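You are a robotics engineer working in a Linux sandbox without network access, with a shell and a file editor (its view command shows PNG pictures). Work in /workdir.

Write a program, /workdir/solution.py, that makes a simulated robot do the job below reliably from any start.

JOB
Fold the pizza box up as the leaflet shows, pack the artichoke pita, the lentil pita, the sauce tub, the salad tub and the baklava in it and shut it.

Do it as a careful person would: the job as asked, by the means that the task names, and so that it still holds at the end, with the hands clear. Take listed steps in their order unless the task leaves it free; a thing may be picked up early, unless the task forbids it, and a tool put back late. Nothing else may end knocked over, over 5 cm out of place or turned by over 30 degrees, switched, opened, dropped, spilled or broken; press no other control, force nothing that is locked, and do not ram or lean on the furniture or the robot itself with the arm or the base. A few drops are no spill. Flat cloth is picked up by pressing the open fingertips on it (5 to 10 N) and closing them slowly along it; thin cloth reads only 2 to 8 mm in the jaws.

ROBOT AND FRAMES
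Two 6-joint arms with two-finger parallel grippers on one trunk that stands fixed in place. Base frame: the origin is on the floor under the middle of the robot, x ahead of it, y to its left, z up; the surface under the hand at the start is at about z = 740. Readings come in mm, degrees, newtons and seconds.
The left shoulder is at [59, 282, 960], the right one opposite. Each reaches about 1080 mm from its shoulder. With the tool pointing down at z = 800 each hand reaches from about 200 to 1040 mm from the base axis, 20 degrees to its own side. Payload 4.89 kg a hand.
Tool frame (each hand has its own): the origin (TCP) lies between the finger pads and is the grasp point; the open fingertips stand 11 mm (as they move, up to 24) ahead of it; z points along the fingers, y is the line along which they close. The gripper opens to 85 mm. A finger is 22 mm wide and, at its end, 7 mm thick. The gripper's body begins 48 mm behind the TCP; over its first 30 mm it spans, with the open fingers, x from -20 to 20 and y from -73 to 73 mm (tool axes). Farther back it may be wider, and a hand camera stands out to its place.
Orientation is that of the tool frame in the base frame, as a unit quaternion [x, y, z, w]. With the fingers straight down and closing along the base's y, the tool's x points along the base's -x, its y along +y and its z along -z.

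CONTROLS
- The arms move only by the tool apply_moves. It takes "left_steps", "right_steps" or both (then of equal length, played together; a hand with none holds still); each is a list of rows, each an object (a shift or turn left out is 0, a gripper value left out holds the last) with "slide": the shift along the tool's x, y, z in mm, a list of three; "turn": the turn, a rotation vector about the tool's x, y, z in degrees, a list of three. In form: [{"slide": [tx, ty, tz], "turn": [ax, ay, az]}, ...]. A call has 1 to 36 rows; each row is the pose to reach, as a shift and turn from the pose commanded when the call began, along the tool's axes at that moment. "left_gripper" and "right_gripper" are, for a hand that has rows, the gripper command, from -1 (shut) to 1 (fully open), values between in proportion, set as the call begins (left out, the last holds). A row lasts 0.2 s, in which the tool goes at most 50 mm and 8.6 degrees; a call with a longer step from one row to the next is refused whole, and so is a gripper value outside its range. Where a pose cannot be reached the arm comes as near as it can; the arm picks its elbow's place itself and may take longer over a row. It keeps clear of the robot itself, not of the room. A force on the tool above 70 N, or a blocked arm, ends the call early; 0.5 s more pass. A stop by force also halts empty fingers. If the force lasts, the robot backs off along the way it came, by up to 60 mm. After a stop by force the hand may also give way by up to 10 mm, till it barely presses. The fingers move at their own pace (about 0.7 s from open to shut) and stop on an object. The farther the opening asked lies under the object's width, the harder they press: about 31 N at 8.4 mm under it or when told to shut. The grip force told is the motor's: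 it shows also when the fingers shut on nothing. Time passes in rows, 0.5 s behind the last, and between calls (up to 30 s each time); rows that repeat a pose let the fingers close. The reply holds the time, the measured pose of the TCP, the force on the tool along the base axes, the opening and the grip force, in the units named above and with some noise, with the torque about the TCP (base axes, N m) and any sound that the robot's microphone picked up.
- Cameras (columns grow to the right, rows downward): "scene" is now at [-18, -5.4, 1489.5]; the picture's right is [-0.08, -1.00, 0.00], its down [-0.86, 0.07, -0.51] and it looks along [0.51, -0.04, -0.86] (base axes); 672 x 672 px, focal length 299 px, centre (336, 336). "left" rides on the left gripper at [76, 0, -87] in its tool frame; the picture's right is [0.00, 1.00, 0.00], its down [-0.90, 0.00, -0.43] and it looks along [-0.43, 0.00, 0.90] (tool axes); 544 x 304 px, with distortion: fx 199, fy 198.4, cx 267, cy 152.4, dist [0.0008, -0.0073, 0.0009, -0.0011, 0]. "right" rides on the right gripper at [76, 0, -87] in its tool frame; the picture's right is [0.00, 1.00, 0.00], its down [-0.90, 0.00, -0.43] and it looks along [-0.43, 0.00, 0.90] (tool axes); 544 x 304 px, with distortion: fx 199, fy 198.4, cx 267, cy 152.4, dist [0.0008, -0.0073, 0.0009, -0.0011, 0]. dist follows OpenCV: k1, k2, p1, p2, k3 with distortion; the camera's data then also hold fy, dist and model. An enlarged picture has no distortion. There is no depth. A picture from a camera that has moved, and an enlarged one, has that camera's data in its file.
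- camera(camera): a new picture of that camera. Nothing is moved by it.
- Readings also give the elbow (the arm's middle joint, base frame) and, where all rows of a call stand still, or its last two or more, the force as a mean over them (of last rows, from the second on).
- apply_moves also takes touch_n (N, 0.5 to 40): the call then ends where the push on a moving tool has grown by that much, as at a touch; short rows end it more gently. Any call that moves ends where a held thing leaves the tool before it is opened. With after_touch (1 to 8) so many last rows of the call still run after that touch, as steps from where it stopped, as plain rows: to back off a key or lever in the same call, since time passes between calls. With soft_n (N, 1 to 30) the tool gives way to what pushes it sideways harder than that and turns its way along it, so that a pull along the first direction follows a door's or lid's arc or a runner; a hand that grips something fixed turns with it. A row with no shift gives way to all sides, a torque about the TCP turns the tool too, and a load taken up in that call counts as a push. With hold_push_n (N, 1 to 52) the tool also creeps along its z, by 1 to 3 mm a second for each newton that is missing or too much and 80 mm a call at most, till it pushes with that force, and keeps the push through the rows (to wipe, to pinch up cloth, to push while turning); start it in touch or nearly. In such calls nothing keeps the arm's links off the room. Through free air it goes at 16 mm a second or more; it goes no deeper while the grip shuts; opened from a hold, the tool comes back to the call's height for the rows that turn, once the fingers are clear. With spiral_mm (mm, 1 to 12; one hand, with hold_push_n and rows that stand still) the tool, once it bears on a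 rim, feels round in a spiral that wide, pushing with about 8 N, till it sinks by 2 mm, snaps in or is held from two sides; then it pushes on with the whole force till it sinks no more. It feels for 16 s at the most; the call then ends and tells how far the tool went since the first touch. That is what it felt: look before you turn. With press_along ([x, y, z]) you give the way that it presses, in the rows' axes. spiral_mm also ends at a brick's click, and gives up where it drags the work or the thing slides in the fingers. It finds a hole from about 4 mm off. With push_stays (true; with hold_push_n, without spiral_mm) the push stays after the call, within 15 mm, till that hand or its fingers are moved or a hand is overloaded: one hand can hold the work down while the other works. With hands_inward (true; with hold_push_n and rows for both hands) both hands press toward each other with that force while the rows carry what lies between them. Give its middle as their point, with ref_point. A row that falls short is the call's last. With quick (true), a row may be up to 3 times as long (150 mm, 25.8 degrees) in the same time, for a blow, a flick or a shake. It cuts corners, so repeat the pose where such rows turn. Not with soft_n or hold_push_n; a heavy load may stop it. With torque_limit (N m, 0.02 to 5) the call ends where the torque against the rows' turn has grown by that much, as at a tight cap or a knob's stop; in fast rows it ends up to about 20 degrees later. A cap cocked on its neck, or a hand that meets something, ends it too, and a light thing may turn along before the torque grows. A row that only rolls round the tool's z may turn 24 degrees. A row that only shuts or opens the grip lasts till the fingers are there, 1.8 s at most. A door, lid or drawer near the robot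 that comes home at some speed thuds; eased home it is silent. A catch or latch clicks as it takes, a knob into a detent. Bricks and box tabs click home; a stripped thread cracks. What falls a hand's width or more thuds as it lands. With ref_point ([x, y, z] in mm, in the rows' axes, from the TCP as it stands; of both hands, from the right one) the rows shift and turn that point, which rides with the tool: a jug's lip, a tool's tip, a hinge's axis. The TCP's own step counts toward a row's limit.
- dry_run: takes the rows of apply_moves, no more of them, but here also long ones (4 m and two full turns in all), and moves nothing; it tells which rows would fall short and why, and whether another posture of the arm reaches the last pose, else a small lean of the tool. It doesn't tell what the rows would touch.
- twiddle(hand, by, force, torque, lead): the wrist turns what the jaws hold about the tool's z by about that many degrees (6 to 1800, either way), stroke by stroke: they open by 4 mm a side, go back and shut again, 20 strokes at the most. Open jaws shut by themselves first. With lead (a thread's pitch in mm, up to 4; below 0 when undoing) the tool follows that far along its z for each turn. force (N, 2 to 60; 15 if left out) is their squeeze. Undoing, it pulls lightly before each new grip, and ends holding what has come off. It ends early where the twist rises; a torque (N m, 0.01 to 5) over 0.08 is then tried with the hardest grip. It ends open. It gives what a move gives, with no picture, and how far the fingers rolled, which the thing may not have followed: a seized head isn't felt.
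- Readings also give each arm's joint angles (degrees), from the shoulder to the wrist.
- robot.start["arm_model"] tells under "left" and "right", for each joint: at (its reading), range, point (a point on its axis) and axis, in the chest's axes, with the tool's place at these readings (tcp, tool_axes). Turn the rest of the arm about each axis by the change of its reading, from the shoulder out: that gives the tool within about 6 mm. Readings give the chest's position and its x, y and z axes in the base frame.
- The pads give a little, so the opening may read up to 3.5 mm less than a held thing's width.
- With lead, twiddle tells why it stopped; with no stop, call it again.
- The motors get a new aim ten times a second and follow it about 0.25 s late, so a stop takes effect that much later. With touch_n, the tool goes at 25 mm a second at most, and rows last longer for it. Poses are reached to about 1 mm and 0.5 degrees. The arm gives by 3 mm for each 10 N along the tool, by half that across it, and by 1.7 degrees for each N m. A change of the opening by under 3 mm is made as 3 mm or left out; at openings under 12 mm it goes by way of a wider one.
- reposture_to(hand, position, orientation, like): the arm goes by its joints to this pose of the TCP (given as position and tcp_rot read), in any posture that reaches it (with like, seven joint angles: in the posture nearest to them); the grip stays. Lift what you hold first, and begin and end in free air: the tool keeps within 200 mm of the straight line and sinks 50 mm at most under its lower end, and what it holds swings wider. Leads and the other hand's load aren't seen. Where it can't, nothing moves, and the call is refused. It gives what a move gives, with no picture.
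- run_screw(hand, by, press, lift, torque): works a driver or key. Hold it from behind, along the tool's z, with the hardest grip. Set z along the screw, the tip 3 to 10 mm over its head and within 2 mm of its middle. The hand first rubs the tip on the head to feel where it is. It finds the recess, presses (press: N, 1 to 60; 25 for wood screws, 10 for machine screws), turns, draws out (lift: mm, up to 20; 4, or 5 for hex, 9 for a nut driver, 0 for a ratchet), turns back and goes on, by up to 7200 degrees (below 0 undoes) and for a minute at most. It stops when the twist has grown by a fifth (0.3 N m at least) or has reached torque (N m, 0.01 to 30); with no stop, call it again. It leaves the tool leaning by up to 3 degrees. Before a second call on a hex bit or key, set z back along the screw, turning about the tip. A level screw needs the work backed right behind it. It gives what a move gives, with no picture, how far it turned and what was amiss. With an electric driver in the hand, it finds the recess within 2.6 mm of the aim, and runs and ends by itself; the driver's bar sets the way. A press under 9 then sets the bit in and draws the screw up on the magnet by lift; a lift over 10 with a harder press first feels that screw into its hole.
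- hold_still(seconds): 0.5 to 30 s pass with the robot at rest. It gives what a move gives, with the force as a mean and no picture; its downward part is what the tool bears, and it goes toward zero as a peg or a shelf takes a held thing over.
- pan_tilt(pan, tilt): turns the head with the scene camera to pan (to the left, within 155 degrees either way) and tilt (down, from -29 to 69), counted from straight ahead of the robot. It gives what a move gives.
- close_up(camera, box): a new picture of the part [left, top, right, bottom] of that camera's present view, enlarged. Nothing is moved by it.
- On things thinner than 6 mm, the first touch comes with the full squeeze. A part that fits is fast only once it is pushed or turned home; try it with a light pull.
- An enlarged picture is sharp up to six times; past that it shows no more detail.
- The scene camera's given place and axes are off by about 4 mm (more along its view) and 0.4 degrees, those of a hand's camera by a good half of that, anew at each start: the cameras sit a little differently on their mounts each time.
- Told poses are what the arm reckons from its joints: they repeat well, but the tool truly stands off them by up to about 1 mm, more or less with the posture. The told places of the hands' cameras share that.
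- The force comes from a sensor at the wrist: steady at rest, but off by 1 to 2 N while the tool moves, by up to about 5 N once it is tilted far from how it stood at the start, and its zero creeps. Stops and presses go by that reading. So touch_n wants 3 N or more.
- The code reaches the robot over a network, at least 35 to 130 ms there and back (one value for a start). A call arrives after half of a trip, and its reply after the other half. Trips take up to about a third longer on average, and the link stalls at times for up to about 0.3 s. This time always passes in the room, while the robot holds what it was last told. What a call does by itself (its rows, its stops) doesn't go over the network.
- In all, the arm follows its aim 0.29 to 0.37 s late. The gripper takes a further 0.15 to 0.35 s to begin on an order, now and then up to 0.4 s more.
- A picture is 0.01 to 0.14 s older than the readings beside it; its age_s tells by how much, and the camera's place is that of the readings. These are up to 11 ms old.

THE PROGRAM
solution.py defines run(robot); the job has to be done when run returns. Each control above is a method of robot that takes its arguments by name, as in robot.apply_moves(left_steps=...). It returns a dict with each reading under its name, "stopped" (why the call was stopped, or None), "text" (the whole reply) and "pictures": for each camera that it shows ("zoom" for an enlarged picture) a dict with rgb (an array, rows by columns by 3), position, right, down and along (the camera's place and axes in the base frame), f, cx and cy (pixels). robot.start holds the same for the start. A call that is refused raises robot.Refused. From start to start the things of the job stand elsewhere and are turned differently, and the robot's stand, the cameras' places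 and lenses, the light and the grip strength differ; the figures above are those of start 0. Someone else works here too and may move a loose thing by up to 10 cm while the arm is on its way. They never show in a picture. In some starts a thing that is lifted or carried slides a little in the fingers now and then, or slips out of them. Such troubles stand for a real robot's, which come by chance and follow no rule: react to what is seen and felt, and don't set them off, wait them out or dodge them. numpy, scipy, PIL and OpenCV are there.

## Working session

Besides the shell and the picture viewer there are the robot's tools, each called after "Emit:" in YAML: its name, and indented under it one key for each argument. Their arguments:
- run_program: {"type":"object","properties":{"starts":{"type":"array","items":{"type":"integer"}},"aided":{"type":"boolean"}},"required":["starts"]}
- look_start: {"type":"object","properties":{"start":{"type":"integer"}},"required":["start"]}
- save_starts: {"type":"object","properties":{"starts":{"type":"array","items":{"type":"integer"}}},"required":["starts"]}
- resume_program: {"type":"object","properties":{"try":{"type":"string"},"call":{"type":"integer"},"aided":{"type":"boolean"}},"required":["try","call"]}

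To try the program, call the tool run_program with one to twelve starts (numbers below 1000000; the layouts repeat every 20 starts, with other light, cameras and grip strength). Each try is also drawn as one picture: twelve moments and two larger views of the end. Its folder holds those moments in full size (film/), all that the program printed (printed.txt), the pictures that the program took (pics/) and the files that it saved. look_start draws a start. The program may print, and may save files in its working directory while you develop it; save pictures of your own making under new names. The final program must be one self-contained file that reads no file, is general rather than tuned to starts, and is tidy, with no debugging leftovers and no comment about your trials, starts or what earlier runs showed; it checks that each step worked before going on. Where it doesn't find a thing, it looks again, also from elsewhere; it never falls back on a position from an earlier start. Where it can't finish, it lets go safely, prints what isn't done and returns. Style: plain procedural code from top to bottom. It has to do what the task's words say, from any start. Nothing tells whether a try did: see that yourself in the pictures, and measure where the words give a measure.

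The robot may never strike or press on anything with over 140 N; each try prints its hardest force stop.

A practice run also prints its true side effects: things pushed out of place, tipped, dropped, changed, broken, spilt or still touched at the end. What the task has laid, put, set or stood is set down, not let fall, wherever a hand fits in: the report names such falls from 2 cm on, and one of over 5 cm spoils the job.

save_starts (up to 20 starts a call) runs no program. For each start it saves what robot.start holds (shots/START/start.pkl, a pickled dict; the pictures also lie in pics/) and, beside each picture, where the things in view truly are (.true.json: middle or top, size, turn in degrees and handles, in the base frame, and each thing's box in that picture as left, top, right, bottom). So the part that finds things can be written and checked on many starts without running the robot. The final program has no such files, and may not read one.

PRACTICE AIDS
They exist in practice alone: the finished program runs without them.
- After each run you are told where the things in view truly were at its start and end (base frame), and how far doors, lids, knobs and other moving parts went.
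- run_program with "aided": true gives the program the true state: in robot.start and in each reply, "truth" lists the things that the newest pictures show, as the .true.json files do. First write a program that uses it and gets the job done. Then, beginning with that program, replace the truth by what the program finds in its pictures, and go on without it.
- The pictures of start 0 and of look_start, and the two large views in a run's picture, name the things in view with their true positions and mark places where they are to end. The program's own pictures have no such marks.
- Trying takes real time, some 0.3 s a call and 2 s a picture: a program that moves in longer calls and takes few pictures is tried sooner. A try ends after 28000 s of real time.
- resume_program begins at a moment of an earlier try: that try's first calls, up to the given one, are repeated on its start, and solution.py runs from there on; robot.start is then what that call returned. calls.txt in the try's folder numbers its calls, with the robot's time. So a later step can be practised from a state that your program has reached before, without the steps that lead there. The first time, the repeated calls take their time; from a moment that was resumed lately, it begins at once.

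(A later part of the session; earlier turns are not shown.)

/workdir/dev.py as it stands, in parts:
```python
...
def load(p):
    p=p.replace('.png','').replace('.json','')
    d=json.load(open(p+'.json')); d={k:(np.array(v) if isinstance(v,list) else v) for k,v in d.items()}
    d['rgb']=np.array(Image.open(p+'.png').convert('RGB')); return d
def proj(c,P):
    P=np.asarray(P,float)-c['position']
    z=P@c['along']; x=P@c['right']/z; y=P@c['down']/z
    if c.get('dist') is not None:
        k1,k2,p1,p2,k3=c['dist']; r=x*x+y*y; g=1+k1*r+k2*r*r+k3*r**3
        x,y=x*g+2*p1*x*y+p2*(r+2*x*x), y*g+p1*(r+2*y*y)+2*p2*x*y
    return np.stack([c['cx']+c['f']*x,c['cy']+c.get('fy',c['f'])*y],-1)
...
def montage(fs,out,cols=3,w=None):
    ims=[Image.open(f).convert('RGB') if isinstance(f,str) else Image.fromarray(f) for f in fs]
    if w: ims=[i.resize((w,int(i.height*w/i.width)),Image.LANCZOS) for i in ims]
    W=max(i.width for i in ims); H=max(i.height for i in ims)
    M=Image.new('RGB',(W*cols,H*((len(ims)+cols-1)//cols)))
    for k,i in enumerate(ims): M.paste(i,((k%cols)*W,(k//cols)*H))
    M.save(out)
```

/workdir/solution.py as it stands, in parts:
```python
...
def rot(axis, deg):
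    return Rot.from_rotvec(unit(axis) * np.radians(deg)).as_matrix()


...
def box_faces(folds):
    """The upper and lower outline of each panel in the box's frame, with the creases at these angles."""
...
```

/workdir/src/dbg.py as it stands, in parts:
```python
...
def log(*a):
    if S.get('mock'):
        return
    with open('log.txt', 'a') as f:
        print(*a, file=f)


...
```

```bash
cd /workdir; cat > lg.sh <<'E'
#!/bin/bash
# lg.sh rundir from-stage to-stage
cd /workdir; sed -E 's/\[ +/[/g; s/ +/ /g; s/; the commanded pose is now the measured one//; s/ \(the readings are from after the stop\)//' runs/$1/log.txt | sed -n "/== ${2:-look} /,/== ${3:-end} /p" | sed -E "${4:-}" | cut -c1-220
E
for s in 72 29 23 57; do echo S$s; ./lg.sh 038_start$s front carry 's/ (lbe|rbe)=[-0-9]+//g' | head -32; done
```

```text
S72
== front from call 47
edge 8.5 t110 r[0.6 -225.9 24.8] F[-0.4 -26.9 7. ] w0/13 lfe=90 ls=82 rfe=91 rs=82 box 399,156,742 y-1 t0
edge 5.2 t111 r[0.5 -226.1 24.8] F[1.5 -18.3 5. ] w0/13 lfe=90 ls=82 rfe=91 rs=82 box 399,156,742 y-1 t0
pried t114 r[0.4 -197.7 69.9] F[0.2 -5.8 3.2] w0/13 iw=50 lfe=90 ls=82 rfe=91 rs=82 wt=16 box 399,156,742 y-1 t0
under t116 r[1.1 -199.1 28. ] F[-0.2 -9.4 -0.8] w0/12 iw=42 lfe=90 ls=82 rfe=91 rs=82 wt=12 box 399,156,742 y-1 t0
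iron t117 r[1. -193. 32.6] F[1.2 -9.1 -4.9] w0/12 l[0.6 -123.4 28.3] F[-8.2 3.7 49.8] w0/14 iw=48 lfe=90 ls=82 rfe=91 rs=82 wt=28 box 399,156,742 y-1 t0
iron t118 r[0.4 -182.9 38.1] F[0.5 -7.5 -1.9] w0/14 l[0.6 -123.4 28.3] F[-8.1 3.3 49.4] w0/13 iw=48 lfe=90 ls=82 rfe=91 rs=82 wt=56 box 399,156,742 y-1 t0
iron t120 r[0.6 -169.8 42.1] F[0.4 -5.9 0.1] w0/13 l[0.7 -123.4 28.3] F[-7.6 3.3 49.4] w0/14 iw=46 lfe=90 ls=82 rfe=91 rs=82 wt=80 box 399,156,742 y-1 t0
iron t129 r[1.6 -149.8 34.7] F[0.6 -4.5 4.9] w0/13 l[0.1 31. 28.3] F[-8.6 -3.1 47.2] w0/13 iw=38 lfe=95 ls=82 rfe=95 rs=82 wt=132 box 399,157,741 y-1 t0
== raise from call 62
pinched t136 r[1.5 -163.8 54.2] F[-0.8 -2.8 0. ] w3/18 iw=21 lfe=90 ls=82 rfe=91 rs=82 wt=66 box 399,157,741 y-1 t0
upright t138 r[1.6 -114.5 103.8] F[5.6 0.3 -14.6] w3/18 fw=70 iw=12 lfe=90 ls=82 rfe=91 rs=82 wt=20 box 399,157,741 y-1 t0
rest t142 r[1.3 -146.2 129.7] F[0.1 -0.3 -0.1] w60/0 fw=32 iw=19 lfe=90 ls=82 rfe=91 rs=82 wt=45 box 399,156,741 y-1 t0
again t147 r[1.6 -110.6 72.8] F[0.7 -5.8 2.1] w39/1 fw=92 iw=23 lfe=102 ls=83 rfe=102 rs=82 wt=55 box 399,157,741 y-1 t0
down t150 r[2.9 -87.8 34.3] F[2.8 -3.6 10.4] w62/2 fw=92 iw=28 lfe=120 ls=86 rfe=120 rs=86 wt=64 box 400,157,741 y-1 t0
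== tuck from call 70
pull t154 r[2. -99. 33.8] F[1.9 -0.2 6.4] w65/3 l[0.7 31.4 28.6] F[-6.8 -2.3 46.9] w0/13 fw=81 iw=29 lfe=106 ls=86 rfe=107 rs=86 wt=72 box 400,157,741 y-1 t0
pull t155 r[2. -103. 33.9] F[0.3 -0.4 5.6] w65/2 l[0.8 31.4 28.6] F[-6.8 -2.2 46.8] w0/14 fw=77 iw=29 lfe=101 ls=86 rfe=102 rs=86 wt=74 box 400,157,741 y-1 t0
pull t157 r[2.2 -107.3 33.9] F[1.3 -0.1 5.9] w64/2 l[0.8 31.4 28.6] F[-7.2 -2.1 47. ] w0/13 fw=72 iw=29 lfe=94 ls=88 rfe=95 rs=88 wt=78 box 400,157,741 y-1 t0
pull t158 r[1.9 -110.9 33.3] F[0.7 0.8 5.1] w63/2 l[0.8 31.4 28.6] F[-6.7 -2. 46.6] w0/13 fw=67 iw=29 lfe=88 ls=90 rfe=89 rs=90 wt=82 box 400,157,741 y-1 t0
open t169 r[0.8 -102.3 95.8] F[0.1 -0.4 -0.3] w30/0 fw=48 iw=24 lfe=90 ls=85 rfe=91 rs=84 wt=61 box 400,157,741 y-1 t0
look fw=48 iw=24 lfe=90 ls=85 rfe=91 wt=61 box 400,157,741 y-1 t0
== carry from call 81
S29
== front from call 59
edge 8.5 t142 r[0.5 -226.7 24.5] F[0. -20.7 3.8] w0/16 lfe=91 ls=82 rfe=90 rs=82 box 734,184,742 y0 t0
pried t145 r[0.6 -196.8 71.2] F[-0.2 -7.5 7. ] w0/16 iw=54 lfe=91 ls=82 rfe=90 rs=82 wt=13 box 734,185,742 y0 t0
under t148 r[0.6 -199.3 27.6] F[-0.7 -5. 0.5] w0/16 iw=44 lfe=91 ls=82 rfe=90 rs=82 wt=10 box 734,185,742 y0 t0
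iron t149 r[0.7 -194.6 31.7] F[0.4 -7.6 -5.3] w0/16 l[1.3 -123.1 27.9] F[-11.2 3.1 51.5] w0/16 iw=50 lfe=91 ls=82 rfe=90 rs=82 wt=21 box 734,185,742 y0 t0
iron t150 r[0.8 -184.8 37.8] F[-1.8 -7.4 -2.1] w0/16 l[1.4 -123.1 27.9] F[-11.1 3.2 51. ] w0/15 iw=51 lfe=91 ls=82 rfe=90 rs=82 wt=48 box 734,185,742 y0 t0
iron t151 r[0.8 -171.1 42.2] F[-0.2 -6.4 0.8] w0/16 l[1.4 -123.1 27.9] F[-10.5 2.5 50.9] w0/16 iw=51 lfe=91 ls=82 rfe=90 rs=82 wt=73 box 734,185,742 y0 t0
iron t160 r[2.7 -150.6 35.1] F[2. -3.5 5.1] w0/16 l[2.8 31.4 28.2] F[-10.8 0.9 48.9] w0/16 iw=41 lfe=94 ls=82 rfe=94 rs=82 wt=127 box 735,185,741 y0 t0
== raise from call 73
pinched t168 r[2. -163.8 53.4] F[-1. -2.8 0.5] w3/21 iw=24 lfe=91 ls=82 rfe=90 rs=82 wt=63 box 735,185,741 y0 t0
upright t170 r[1.8 -114.3 102.9] F[2.8 0. -14.2] w3/21 fw=70 iw=12 lfe=91 ls=82 rfe=90 rs=82 wt=20 box 735,185,741 y0 t0
rest t173 r[2.3 -146.3 128.8] F[0. -0.3 -0.7] w60/0 fw=32 iw=20 lfe=91 ls=82 rfe=90 rs=82 wt=45 box 735,185,741 y0 t0
again t178 r[2.7 -111.2 72.2] F[-1.3 -4.3 3.2] w39/1 fw=92 iw=25 lfe=100 ls=82 rfe=102 rs=82 wt=53 box 736,186,741 y0 t0
down t181 r[4. -87.9 35.2] F[2.9 -0.7 10.5] w55/4 fw=90 iw=35 lfe=107 ls=87 rfe=106 rs=87 wt=64 box 736,186,741 y0 t0
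== tuck from call 81
pull t184 r[3.2 -98.9 33.5] F[3.4 3.3 5.2] w53/4 l[4. 31.7 28. ] F[-7.7 1.5 47.6] w0/16 fw=77 iw=35 lfe=89 ls=90 rfe=89 rs=90 wt=78 box 736,186,741 y0 t0
 #84 stopped in row 4 (right hand): the held thing left the tool
 #85 stopped in row 1 (right hand): the held thing left the tool
 #86 stopped in row 1 (right hand): the held thing left the tool
 #87 stopped in row 1 (right hand): the held thing left the tool
 #88 stopped in row 1 (right hand): the held thing left the tool
 #89 stopped in row 1 (right hand): the held thing left the tool
 #90 stopped in row 1 (right hand): the held thing left the tool
 #91 stopped in row 1 (right hand): the held thing left the tool
 #92 stopped in row 1 (right hand): the held thing left the tool
 #93 stopped in row 1 (right hand): the held thing left the tool
 #94 stopped in row 1 (right hand): the held thing left the tool
 #95 stopped in row 1 (right hand): the held thing left the tool
 #96 stopped in row 1 (right hand): the held thing left the tool
 #97 stopped in row 1 (right hand): the held thing left the tool
 #98 stopped in row 1 (right hand): the held thing left the tool
 #99 stopped in row 1 (right hand): the held thing left the tool
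S23
== front from call 59
edge 8.5 t144 r[0.5 -225.9 24.5] F[-0.5 -23.2 7.9] w0/30 lfe=90 ls=82 rfe=92 rs=82 box 532,347,742 y-2 t0
edge 6.4 t145 r[0.5 -226. 24.4] F[1.4 -15.9 5.9] w0/30 lfe=90 ls=82 rfe=92 rs=82 box 532,347,742 y-2 t0
pried t147 r[0.1 -197.7 68.4] F[0.4 -4.6 1.8] w0/30 iw=50 lfe=90 ls=82 rfe=92 rs=82 wt=16 box 533,347,742 y-2 t0
under t150 r[0.2 -198.2 27. ] F[0.4 -2.7 0.8] w0/30 iw=42 lfe=90 ls=82 rfe=92 rs=82 wt=12 box 533,347,742 y-2 t0
iron t151 r[-0. -193.6 31.5] F[1.6 -6.9 -6.1] w0/30 l[0.9 -123.8 27.9] F[-9.5 2.1 51.3] w0/30 iw=48 lfe=90 ls=82 rfe=92 rs=82 wt=24 box 533,347,742 y-2 t0
iron t152 r[-0.1 -184. 37.6] F[0.3 -7.5 -1.6] w0/30 l[0.9 -123.8 27.9] F[-9.1 2.1 51.3] w0/30 iw=48 lfe=90 ls=82 rfe=92 rs=82 wt=52 box 533,347,742 y-2 t0
iron t154 r[0.4 -170.8 41.7] F[0. -5.9 1.4] w0/30 l[0.9 -123.8 27.9] F[-8.9 2.3 51.3] w0/30 iw=46 lfe=90 ls=82 rfe=92 rs=82 wt=78 box 533,347,742 y-2 t0
iron t163 r[2.1 -149.7 34.6] F[1.3 -3.6 4.9] w0/30 l[1.1 31.6 28.1] F[-9.5 -2.4 48.3] w0/30 iw=37 lfe=95 ls=82 rfe=95 rs=82 wt=131 box 533,348,741 y-2 t0
== raise from call 74
pinched t171 r[0.7 -162.8 53.3] F[0. -2.3 0.4] w3/35 iw=22 lfe=90 ls=82 rfe=93 rs=82 wt=66 box 533,348,741 y-2 t0
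upright t174 r[1.6 -114. 102.4] F[5.3 0.2 -13.6] w3/34 fw=69 iw=11 lfe=90 ls=82 rfe=93 rs=82 wt=23 box 533,348,741 y-2 t0
rest t176 r[1.2 -145.4 129.7] F[0.6 -0.1 -0.4] w60/0 fw=31 iw=19 lfe=90 ls=82 rfe=93 rs=82 wt=48 box 533,348,741 y-2 t0
again t181 r[2.4 -109.9 73.3] F[2.3 -3.1 3.6] w38/1 fw=90 iw=23 lfe=101 ls=82 rfe=101 rs=82 wt=58 box 534,348,741 y-2 t0
 #82 stopped in row 10 (right hand): the force on the tool passed its limit at 70 N
down t184 r[4.1 -88.1 51.8] F[-0.9 -1.4 5.7] w42/4 stopped in row 10 (right hand): the force on the tool passed its limit fw=90 iw=28 lfe=126 ls=85 rfe=126 rs=85 wt=65 box 534,352,741 y-1 t0
== tuck from call 82
pull t187 r[4. -93.7 43.4] F[4.4 13. 24.4] w44/13 l[3. 32.5 28.7] F[-0.6 -2.6 8.2] w0/30 fw=84 iw=37 lfe=122 ls=92 rfe=122 rs=92 wt=69 box 534,352,741 y-1 t0
pull t189 r[4. -97.5 43.8] F[2.8 11.8 25.8] w44/13 l[3. 32.5 28.7] F[-0.4 -2.8 7.7] w0/30 fw=80 iw=38 lfe=116 ls=92 rfe=116 rs=92 wt=72 box 534,352,741 y-1 t0
 #86 stopped in row 4 (right hand): the held thing left the tool
pull t192 r[3.7 -103.1 44.6] F[1.5 7.4 26.4] w42/16 l[2.6 32.3 29. ] F[0.7 -0.2 1.4] w0/30 fw=76 iw=37 lfe=112 ls=92 rfe=111 rs=92 wt=75 box 534,350,741 y-1 t0
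pull t193 r[3.7 -106.7 44.6] F[1.8 7.8 25.4] w42/16 l[2.7 32.4 29. ] F[0.7 0.1 0.6] w0/30 fw=76 iw=38 lfe=112 ls=92 rfe=111 rs=92 wt=74 box 534,346,741 y-1 t0
 #90 stopped in row 1 (right hand): the held thing left the tool
open t200 r[1.1 -101.9 93.5] F[1.1 -0.6 0.6] w31/0 fw=59 iw=24 lfe=90 ls=84 rfe=93 rs=86 wt=71 box 533,356,741 y-2 t0
look fw=50 iw=24 lfe=90 rfe=93 wt=64 box 533,356,741 y-2 t0
== carry from call 95
S57
== front from call 47
edge 8.5 t106 r[0.5 -225.7 24.6] F[-1.2 -23.4 6.2] w0/32 lfe=90 ls=82 rfe=91 rs=82 box 436,316,742 y2 t0
edge 6.4 t107 r[0.5 -225.7 24.5] F[-1.4 -20.3 7.5] w0/32 lfe=90 ls=82 rfe=91 rs=82 box 436,316,742 y2 t0
pried t109 r[0.4 -197. 71.1] F[-0.8 -7.1 7.2] w0/32 iw=52 lfe=90 ls=82 rfe=91 rs=82 wt=13 box 436,316,742 y2 t0
under t112 r[0.2 -198.4 27.6] F[0.2 -4.1 -0.2] w0/32 iw=44 lfe=90 ls=82 rfe=91 rs=82 wt=11 box 436,316,742 y2 t0
iron t113 r[0.3 -192.8 32.2] F[0.6 -6.7 -6. ] w0/32 l[0.4 -124.1 28.1] F[-8.3 2.5 50.6] w0/32 iw=50 lfe=90 ls=82 rfe=91 rs=82 wt=24 box 437,316,742 y2 t0
iron t114 r[0.6 -183. 37.8] F[0.2 -6.1 -3. ] w0/32 l[0.5 -124.1 28. ] F[-8.5 2.8 50.6] w0/32 iw=50 lfe=90 ls=82 rfe=91 rs=82 wt=52 box 437,316,742 y2 t0
iron t115 r[0.3 -170.3 41.8] F[1.4 -5.7 -0.1] w0/32 l[0.5 -124.1 28. ] F[-8. 2.8 50.7] w0/32 iw=49 lfe=90 ls=82 rfe=91 rs=82 wt=76 box 437,316,742 y2 t0
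iron t123 r[1. -149.7 35.8] F[2.3 -2.2 4.1] w0/32 l[1.3 31. 28.5] F[-7.9 -4.4 48.6] w0/32 iw=41 lfe=93 ls=82 rfe=93 rs=82 wt=125 box 436,316,741 y2 t0
== raise from call 62
pinched t131 r[0.1 -163.5 54.5] F[0.9 -2.2 0.7] w3/36 iw=24 lfe=90 ls=82 rfe=91 rs=82 wt=64 box 437,316,741 y2 t0
upright t133 r[0.2 -114.8 103.3] F[1.9 -0.7 -9.2] w3/36 fw=68 iw=12 lfe=90 ls=82 rfe=91 rs=82 wt=23 box 437,316,741 y2 t0
rest t135 r[1.2 -145.9 131. ] F[0.2 0.3 -0.2] w60/0 fw=31 iw=19 lfe=90 ls=82 rfe=91 rs=82 wt=47 box 437,316,741 y2 t0
again t140 r[1. -110.7 72.6] F[1.1 -2.3 2.6] w38/0 fw=88 iw=22 lfe=102 ls=82 rfe=101 rs=82 wt=61 box 437,317,741 y2 t0
 #70 stopped in row 10 (right hand): the force on the tool passed its limit at 76 N
down t142 r[2.3 -84.7 76.5] F[-3.3 -1. 7. ] w41/2 stopped in row 10 (right hand): the force on the tool passed its limit fw=73 iw=27 lfe=96 ls=83 rfe=96 rs=83 wt=72 box 439,326,741 y2 t0
== tuck from call 70
pull t146 r[1.8 -100. 33.5] F[-0.6 2.5 9.1] w84/2 l[2.9 31.8 28.8] F[-1.5 -0.6 7.1] w0/32 fw=68 iw=30 lfe=88 ls=90 rfe=88 rs=90 wt=82 box 438,322,741 y2 t0
pull t148 r[1.8 -104.2 32.9] F[-0.9 2. 9.1] w84/3 l[2.9 31.8 28.8] F[-1.2 -0.4 6.9] w0/31 fw=63 iw=30 lfe=88 ls=90 rfe=88 rs=90 wt=83 box 438,322,741 y2 t0
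pull t149 r[2. -107.5 33.4] F[0.1 4.3 10.2] w84/3 l[2.9 31.8 28.8] F[-1.7 -0.5 7.1] w0/32 fw=60 iw=30 lfe=88 ls=90 rfe=88 rs=90 wt=84 box 438,322,741 y2 t0
pull t150 r[1.6 -112.2 33.9] F[0.3 2.5 10.2] w84/5 l[2.9 31.8 28.8] F[-1.5 -0.4 7.2] w0/32 fw=57 iw=31 lfe=88 ls=90 rfe=88 rs=90 wt=84 box 438,322,741 y2 t0
 #77 stopped in row 6 (right hand): the held thing left the tool
open t162 r[0.1 -102.5 95.4] F[0.4 0.4 -0.6] w30/0 fw=40 iw=26 lfe=90 ls=83 rfe=91 rs=85 wt=62 box 438,323,741 y2 t0
look fw=40 iw=26 lfe=90 ls=83 wt=62 box 438,323,741 y2 t0
== carry from call 82
```

```bash
cd /workdir; for s in 72 29 23 57; do echo S$s; ./lg.sh 038_start$s look front | grep -E "slid|shoved|squeezed|look |#" | sed -E 's/ w0\/[0-9]+//g' | cut -c1-170; done; for s in 72 57; do echo S$s; ./lg.sh 038_start$s carry pack 's/ (lbe|rbe|lfe|rfe|iw|wt|fw|ls|rs)=[-0-9]+//g' | grep -v "^==" | cut -c1-170; done
```

```text
S72
== look from call 0
look box 391,146,741 y-4 t0
slid t12 l[12. 329.5 28.3] F[9.2 0.1 21.1] r[-36.8 -47.2 28.9] F[5.1 -1.6 16. ] box 372,152,741 y-2 t0
look box 371,152,741 y-2 t0
shoved t38 r[-20.6 3.4 28.4] F[-9.1 0.3 39.6] rbe=-36 rfe=-36 rs=84 box 398,154,741 y-1 t0
look rbe=-36 box 399,153,741 y-1 t0
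look lbe=-37 lfe=-37 ls=85 rbe=-36 box 396,154,741 y-1 t0
squeezed t79 r[99. -85. 54.2] F[-1.5 -2.7 1.8] w8/16 lbe=-37 ls=85 rbe=-36 rfe=172 rs=90 box 396,154,741 y-1 t0
squeezed t92 r[-98.2 -85.6 53.2] F[-1. 0.4 -0.1] w8/19 lfe=172 ls=89 rbe=-35 rfe=91 rs=82 box 398,155,741 y-1 t0
look lbe=-37 lfe=90 ls=82 rfe=91 box 398,156,741 y-1 t0
S29
== look from call 0
look box 708,218,741 y24 t0
slid t13 l[177.4 231.7 27.9] F[-4.4 6.2 17.7] r[-38.2 -79. 29. ] F[1.2 1.1 12.4] box 720,186,741 y7 t0
look box 720,185,741 y7 t0
slid t26 l[94.8 306.8 27.9] F[-5.4 4.5 17.5] r[-20.7 -54.1 28.9] F[1.1 -0.1 11. ] box 722,181,741 y3 t0
look box 722,181,741 y3 t0
slid t37 l[71.8 316.2 27.8] F[-6.3 2.9 16.4] r[-17.7 -50.7 28.8] F[3.3 0.9 11.8] box 723,180,741 y1 t0
look box 723,180,741 y1 t0
shoved t62 r[-39.5 1.5 28.3] F[-10.8 -0.5 39.5] rbe=-34 rfe=-34 rs=82 box 731,182,741 y1 t0
look rbe=-34 box 732,181,741 y1 t0
look lbe=-35 lfe=-35 ls=83 rbe=-34 box 729,182,741 y1 t0
squeezed t108 r[98.7 -85.4 53.6] F[0.1 0.1 2.5] w8/20 lbe=-35 ls=83 rbe=-34 rfe=172 rs=90 box 729,182,741 y1 t0
squeezed t124 r[-97.3 -86. 53.4] F[2.8 1.7 0.1] w8/19 lfe=172 ls=88 rbe=-33 rfe=90 rs=82 box 733,184,741 y0 t0
look lbe=-36 lfe=91 ls=82 rfe=90 box 733,184,741 y0 t0
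S23
== look from call 0
look box 535,320,741 y-17 t0
slid t12 l[-60. 341. 27.7] F[6.9 2.4 16.1] r[-25.7 -34.6 28.5] F[-2.2 0.1 13.5] box 523,341,741 y-8 t0
look box 523,340,741 y-8 t0
slid t24 l[8.1 328.3 27.8] F[6.7 1.1 14.6] r[-16. -49.1 29. ] F[-2.4 -1.3 11.6] box 519,344,741 y-4 t0
look box 519,343,742 y-4 t0
slid t38 l[35.8 323.6 27.5] F[7.8 -0.3 16.1] r[-15.6 -50.7 28.8] F[-3.5 -1.2 14.7] box 518,344,741 y-2 t0
look box 518,343,741 y-2 t0
shoved t65 r[-34.1 3.5 28.5] F[-7.9 0.8 38.3] rbe=-38 rfe=-38 rs=85 box 532,346,741 y-1 t0
look rbe=-38 box 533,344,741 y-1 t0
look lbe=-36 lfe=-36 ls=84 rbe=-38 box 530,345,741 y-1 t0
squeezed t110 r[98.9 -85.6 52.4] F[1.3 -2.2 0.6] w8/16 lbe=-36 ls=84 rbe=-38 rfe=172 rs=90 box 531,345,741 y-1 t0
squeezed t126 r[-98.5 -85.7 52.7] F[-0.8 0.7 0.4] w8/13 lfe=172 ls=90 rbe=-37 rfe=93 rs=82 box 531,346,741 y-1 t0
look lbe=-36 lfe=90 ls=82 rfe=93 box 532,346,741 y-1 t0
S57
== look from call 0
look box 473,303,741 y9 t0
slid t11 l[64.8 325.9 27.9] F[-7.9 3.1 20.9] r[-61.9 -30. 29. ] F[5.9 -1.4 11.5] box 439,314,741 y2 t0
look box 438,314,741 y2 t0
look rbe=-37 box 437,314,741 y2 t0
look lbe=-35 lfe=-35 ls=83 rbe=-37 box 435,315,741 y2 t0
squeezed t75 r[99.4 -85. 53.5] F[3.5 2.5 -0.2] w8/30 lbe=-35 ls=83 rbe=-37 rfe=172 rs=91 box 435,315,741 y2 t0
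squeezed t90 r[-99. -85.8 53.6] F[0.2 1.4 0. ] w8/15 lfe=172 ls=89 rbe=-36 rfe=91 rs=82 box 436,315,741 y2 t0
look lbe=-35 lfe=90 ls=82 rfe=91 box 436,315,742 y2 t0
S72
slid t183 l[30.5 213.2 27.8] F[1.4 9.7 21.3] w0/13 r[-37.2 -159.7 29. ] F[-1.3 3.4 13.8] w0/13 box 378,55,741 y-2 t0
look box 378,54,742 y-2 t0
slid t196 l[47.5 316.5 28.1] F[7. 5.4 21.8] w0/13 r[-16.4 -56.6 29. ] F[-0.3 5.8 17.4] w0/13 box 377,50,741 y0 t0
look box 377,48,742 y0 t0
squeezed t213 l[98.9 85.3 52.1] F[1.6 -3.2 -1. ] w8/17 box 377,49,741 y0 t0
squeezed t227 r[-99.7 78.7 53.2] F[-2.2 -2.5 -0.1] w8/18 box 377,48,742 y0 t0
look box 377,48,742 y0 t0
edge 9.0 t242 l[-18.6 415.4 26.2] F[0.9 32. 1.5] w0/14 lf=2 box 376,47,742 y-1 t0
edge 4.3 t243 l[-18.5 416. 24.7] F[0.8 18.5 1. ] w0/13 box 376,47,742 y-1 t0
pried t246 l[-19.8 391.5 61.3] F[0.5 5.7 2.1] w0/14 lf=65 box 376,47,742 y-1 t0
under t248 l[-19.9 415.8 28.8] F[0.1 0.3 -0.9] w0/13 lf=33 box 376,47,742 y-1 t0
up t258 l[1.6 74.8 292.7] F[-0.5 0.1 -0.8] w0/14 bw=86 lf=34 box 376,46,741 y-1 t0
glance back wall box 376,46,741 y-1 t0
edge 10.0 t280 l[128.4 233.6 28. ] F[19.9 -2.4 0.3] w35/10 lf=30 box 376,46,742 y-1 t0
pried t283 l[106.9 233.7 66. ] F[12.9 0.4 10.6] w34/7 lf=30 rlw=60 box 376,46,742 y-1 t0
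flat t288 l[51.6 233.3 34.7] F[0.6 0. 6.8] w30/0 r[-47.6 227.6 28.6] F[-6. -9.3 45.8] w0/13 lf=30 rlw=172 box 376,47,742 y-1 t0
glance far wing lf=30 rlw=94 box 376,47,742 y-1 t0
 #135 stopped in row 3 (right hand): the force on the tool passed its limit at 70 N
shoved t290 r[-38. 229. 29.4] F[-0.5 -1.9 2.3] w0/19 stopped in row 3 (right hand): the force on the tool passed its limit lf=30 rlw=94 box 385,48,741 y-1 t0
flap t297 l[-10.9 368.3 49.3] F[0.3 3.4 -1.5] w0/13 lf=78 rlw=94 box 380,29,742 y-1 t0
glance lid flap lf=38 rlw=94 box 380,30,741 y-1 t0
edge 10.0 t310 r[-118.3 213.4 28.2] F[-17.1 -2.3 5.1] w34/9 lf=38 rlw=94 box 380,30,742 y-1 t0
pried t312 r[-97.4 213. 65.6] F[-13.8 -3.4 10.7] w34/7 llw=58 lf=38 rlw=94 box 380,30,742 y-1 t0
flat t317 r[-42.1 212.8 34.9] F[-3.6 -2.2 5.8] w31/2 l[58.8 227. 27.5] F[3.5 -3. 45.1] w0/13 llw=172 lf=38 rlw=94 box 380,30,742 y-1 t0
glance near wing llw=94 lf=38 rlw=94 box 380,30,742 y-1 t0
glance back wall rlw=94 box 380,30,741 y-1 t0
up t333 l[9.5 72.7 247.4] F[-0.3 0. -0.9] w0/16 bw=64 l=44 lf=11 box 381,28,741 y-2 t0
look llw=94 l=16 lf=13 rlw=94 box 381,28,741 y-2 t0
S57
slid t175 l[68.1 204.9 28. ] F[-1.6 8.1 19.7] w0/32 r[-20.1 -164.6 29. ] F[0.7 5.9 12.1] w0/32 box 442,216,741 y0 t0
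look box 442,215,741 y0 t0
slid t187 l[56.5 315.6 28.1] F[-1.3 8. 16.5] w0/31 r[-18. -56.6 28.9] F[0.8 5.3 12.4] w0/32 box 442,211,741 y0 t0
look box 441,209,741 y0 t0
squeezed t205 l[98.7 85.4 52.9] F[2.5 0.8 -0.2] w8/19 box 442,210,741 y0 t0
squeezed t220 r[-98.6 79.6 53.3] F[-2. 1.2 1.5] w7/14 box 442,209,742 y0 t0
look box 442,209,742 y0 t0
edge 9.0 t236 l[-18.8 416.4 26.6] F[-0.9 28.7 1.4] w0/32 lf=3 box 441,209,742 y0 t0
edge 5.4 t236 l[-18.8 416.7 26.2] F[-0.2 19.4 1.5] w0/32 lf=2 box 441,209,742 y0 t0
pried t239 l[-18.9 393.4 64.7] F[0.7 8.8 8.9] w0/31 lf=63 box 441,209,742 y0 t0
under t241 l[-19.2 417.2 29.7] F[-1.1 1.7 -1.2] w0/32 lf=33 box 441,209,742 y0 t0
up t252 l[0.2 76.5 293. ] F[-1.1 1. -0.9] w0/32 bw=84 lf=33 box 442,208,741 y0 t0
glance back wall box 442,208,741 y0 t0
edge 10.0 t271 l[129.3 233.7 28.3] F[20.1 -1.3 0. ] w32/10 lf=29 box 442,209,742 y0 t0
pried t273 l[107.1 234. 66.3] F[12.4 -1.1 11.6] w32/8 lf=29 rlw=60 box 442,209,742 y0 t0
flat t278 l[51.9 234.7 35. ] F[1.4 -0.1 6.1] w30/2 r[-48.6 228.3 28.4] F[-7.7 -9.4 43.8] w0/32 lf=29 rlw=172 box 442,209,742 y0 t0
glance far wing lf=29 rlw=94 box 442,209,742 y0 t0
shoved t282 r[-22.6 230.9 28.3] F[-10.5 -0.3 37.6] w0/32 lf=29 rlw=94 box 467,211,742 y-1 t0
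flap t287 l[7.4 371.4 49.2] F[0.7 3.5 -1.6] w0/32 lf=113 rlw=94 box 467,211,742 y-1 t0
glance lid flap lf=56 rlw=94 box 467,211,742 y-1 t0
edge 10.0 t299 r[-100.7 215.3 28.1] F[-14.6 -1. 6.2] w32/7 lf=56 rlw=92 box 467,212,742 y-1 t0
edge 11.8 t300 r[-100.2 215.4 28.1] F[-17.4 -2.1 6.6] w32/9 lf=56 rlw=92 box 467,212,742 y-1 t0
pried t302 r[-72.3 215.1 60.3] F[-0.1 1.1 -0.7] w30/0 lf=56 rlw=92 box 467,212,742 y-1 t0
flat t307 r[-23.9 214.9 31.8] F[0.5 0.9 0.4] w30/0 l[77.6 229.2 27.6] F[4.2 -5.9 44.8] w0/32 lf=56 rlw=92 box 467,212,742 y-1 t0
glance near wing lf=56 rlw=92 box 467,212,742 y-1 t0
glance back wall box 467,212,741 y-1 t0
up t323 l[26.7 76. 248.2] F[-0.9 0.8 -1.7] w0/34 bw=91 l=16 lf=56 box 467,212,741 y-1 t0
look bw=25 l=3 lf=56 rlw=92 box 468,212,741 y-1 t0
```

```bash
cd /workdir
ls runs/038_start57/pics | grep png | head -12; python3 - <<'E'
import dev, json, numpy as np, cv2, glob, sys
sys.path.insert(0,'.')
import solution as s
d='runs/038_start57/'
fs=sorted(glob.glob(d+'pics/*_left.png')+glob.glob(d+'pics/*_right.png'))
fs=[f for f in fs if '000_' not in f][2:4]
print(fs, sorted(glob.glob(d+'truth_*'))[:5])
t=json.load(open(d+'truth_9.json'))['truth']['pizza box']; print(t)
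ims=[]
for f in fs:
    c=dev.load(f); im=cv2.resize(c['rgb'],None,fx=2.4,fy=2.4,interpolation=cv2.INTER_CUBIC)
    R=s.rot(s.UP,t['yaw']); o=np.array([*t['centre'][:2],740])
    for face in s.box_faces({})[::2]:
        uv=dev.proj(c,o+face@R.T)*2.4
        cv2.polylines(im,[np.round(uv*16).astype(np.int32)],True,(255,0,255),1,cv2.LINE_AA,4)
    ims.append(im)
dev.montage(ims,'pics/a.png',1)
E
```

```text
000_left.png
000_right.png
000_scene.png
002_left.png
003_right.png
010_left.png
011_right.png
023_left.png
024_right.png
037_left.png
038_right.png
060_left.png
['runs/038_start57/pics/010_left.png', 'runs/038_start57/pics/011_right.png'] ['runs/038_start57/truth_110.json', 'runs/038_start57/truth_111.json', 'runs/038_start57/truth_123.json', 'runs/038_start57/truth_135.json', 'runs/038_start57/truth_140.json']
{'name': 'pizza box', 'centre': [438.0, 314.0, 741.0], 'size': [203.0, 213.0, 3.0], 'yaw': 2.0, 'tilt': 0, 'foot_top_z': [740.0, 743.0]}
```

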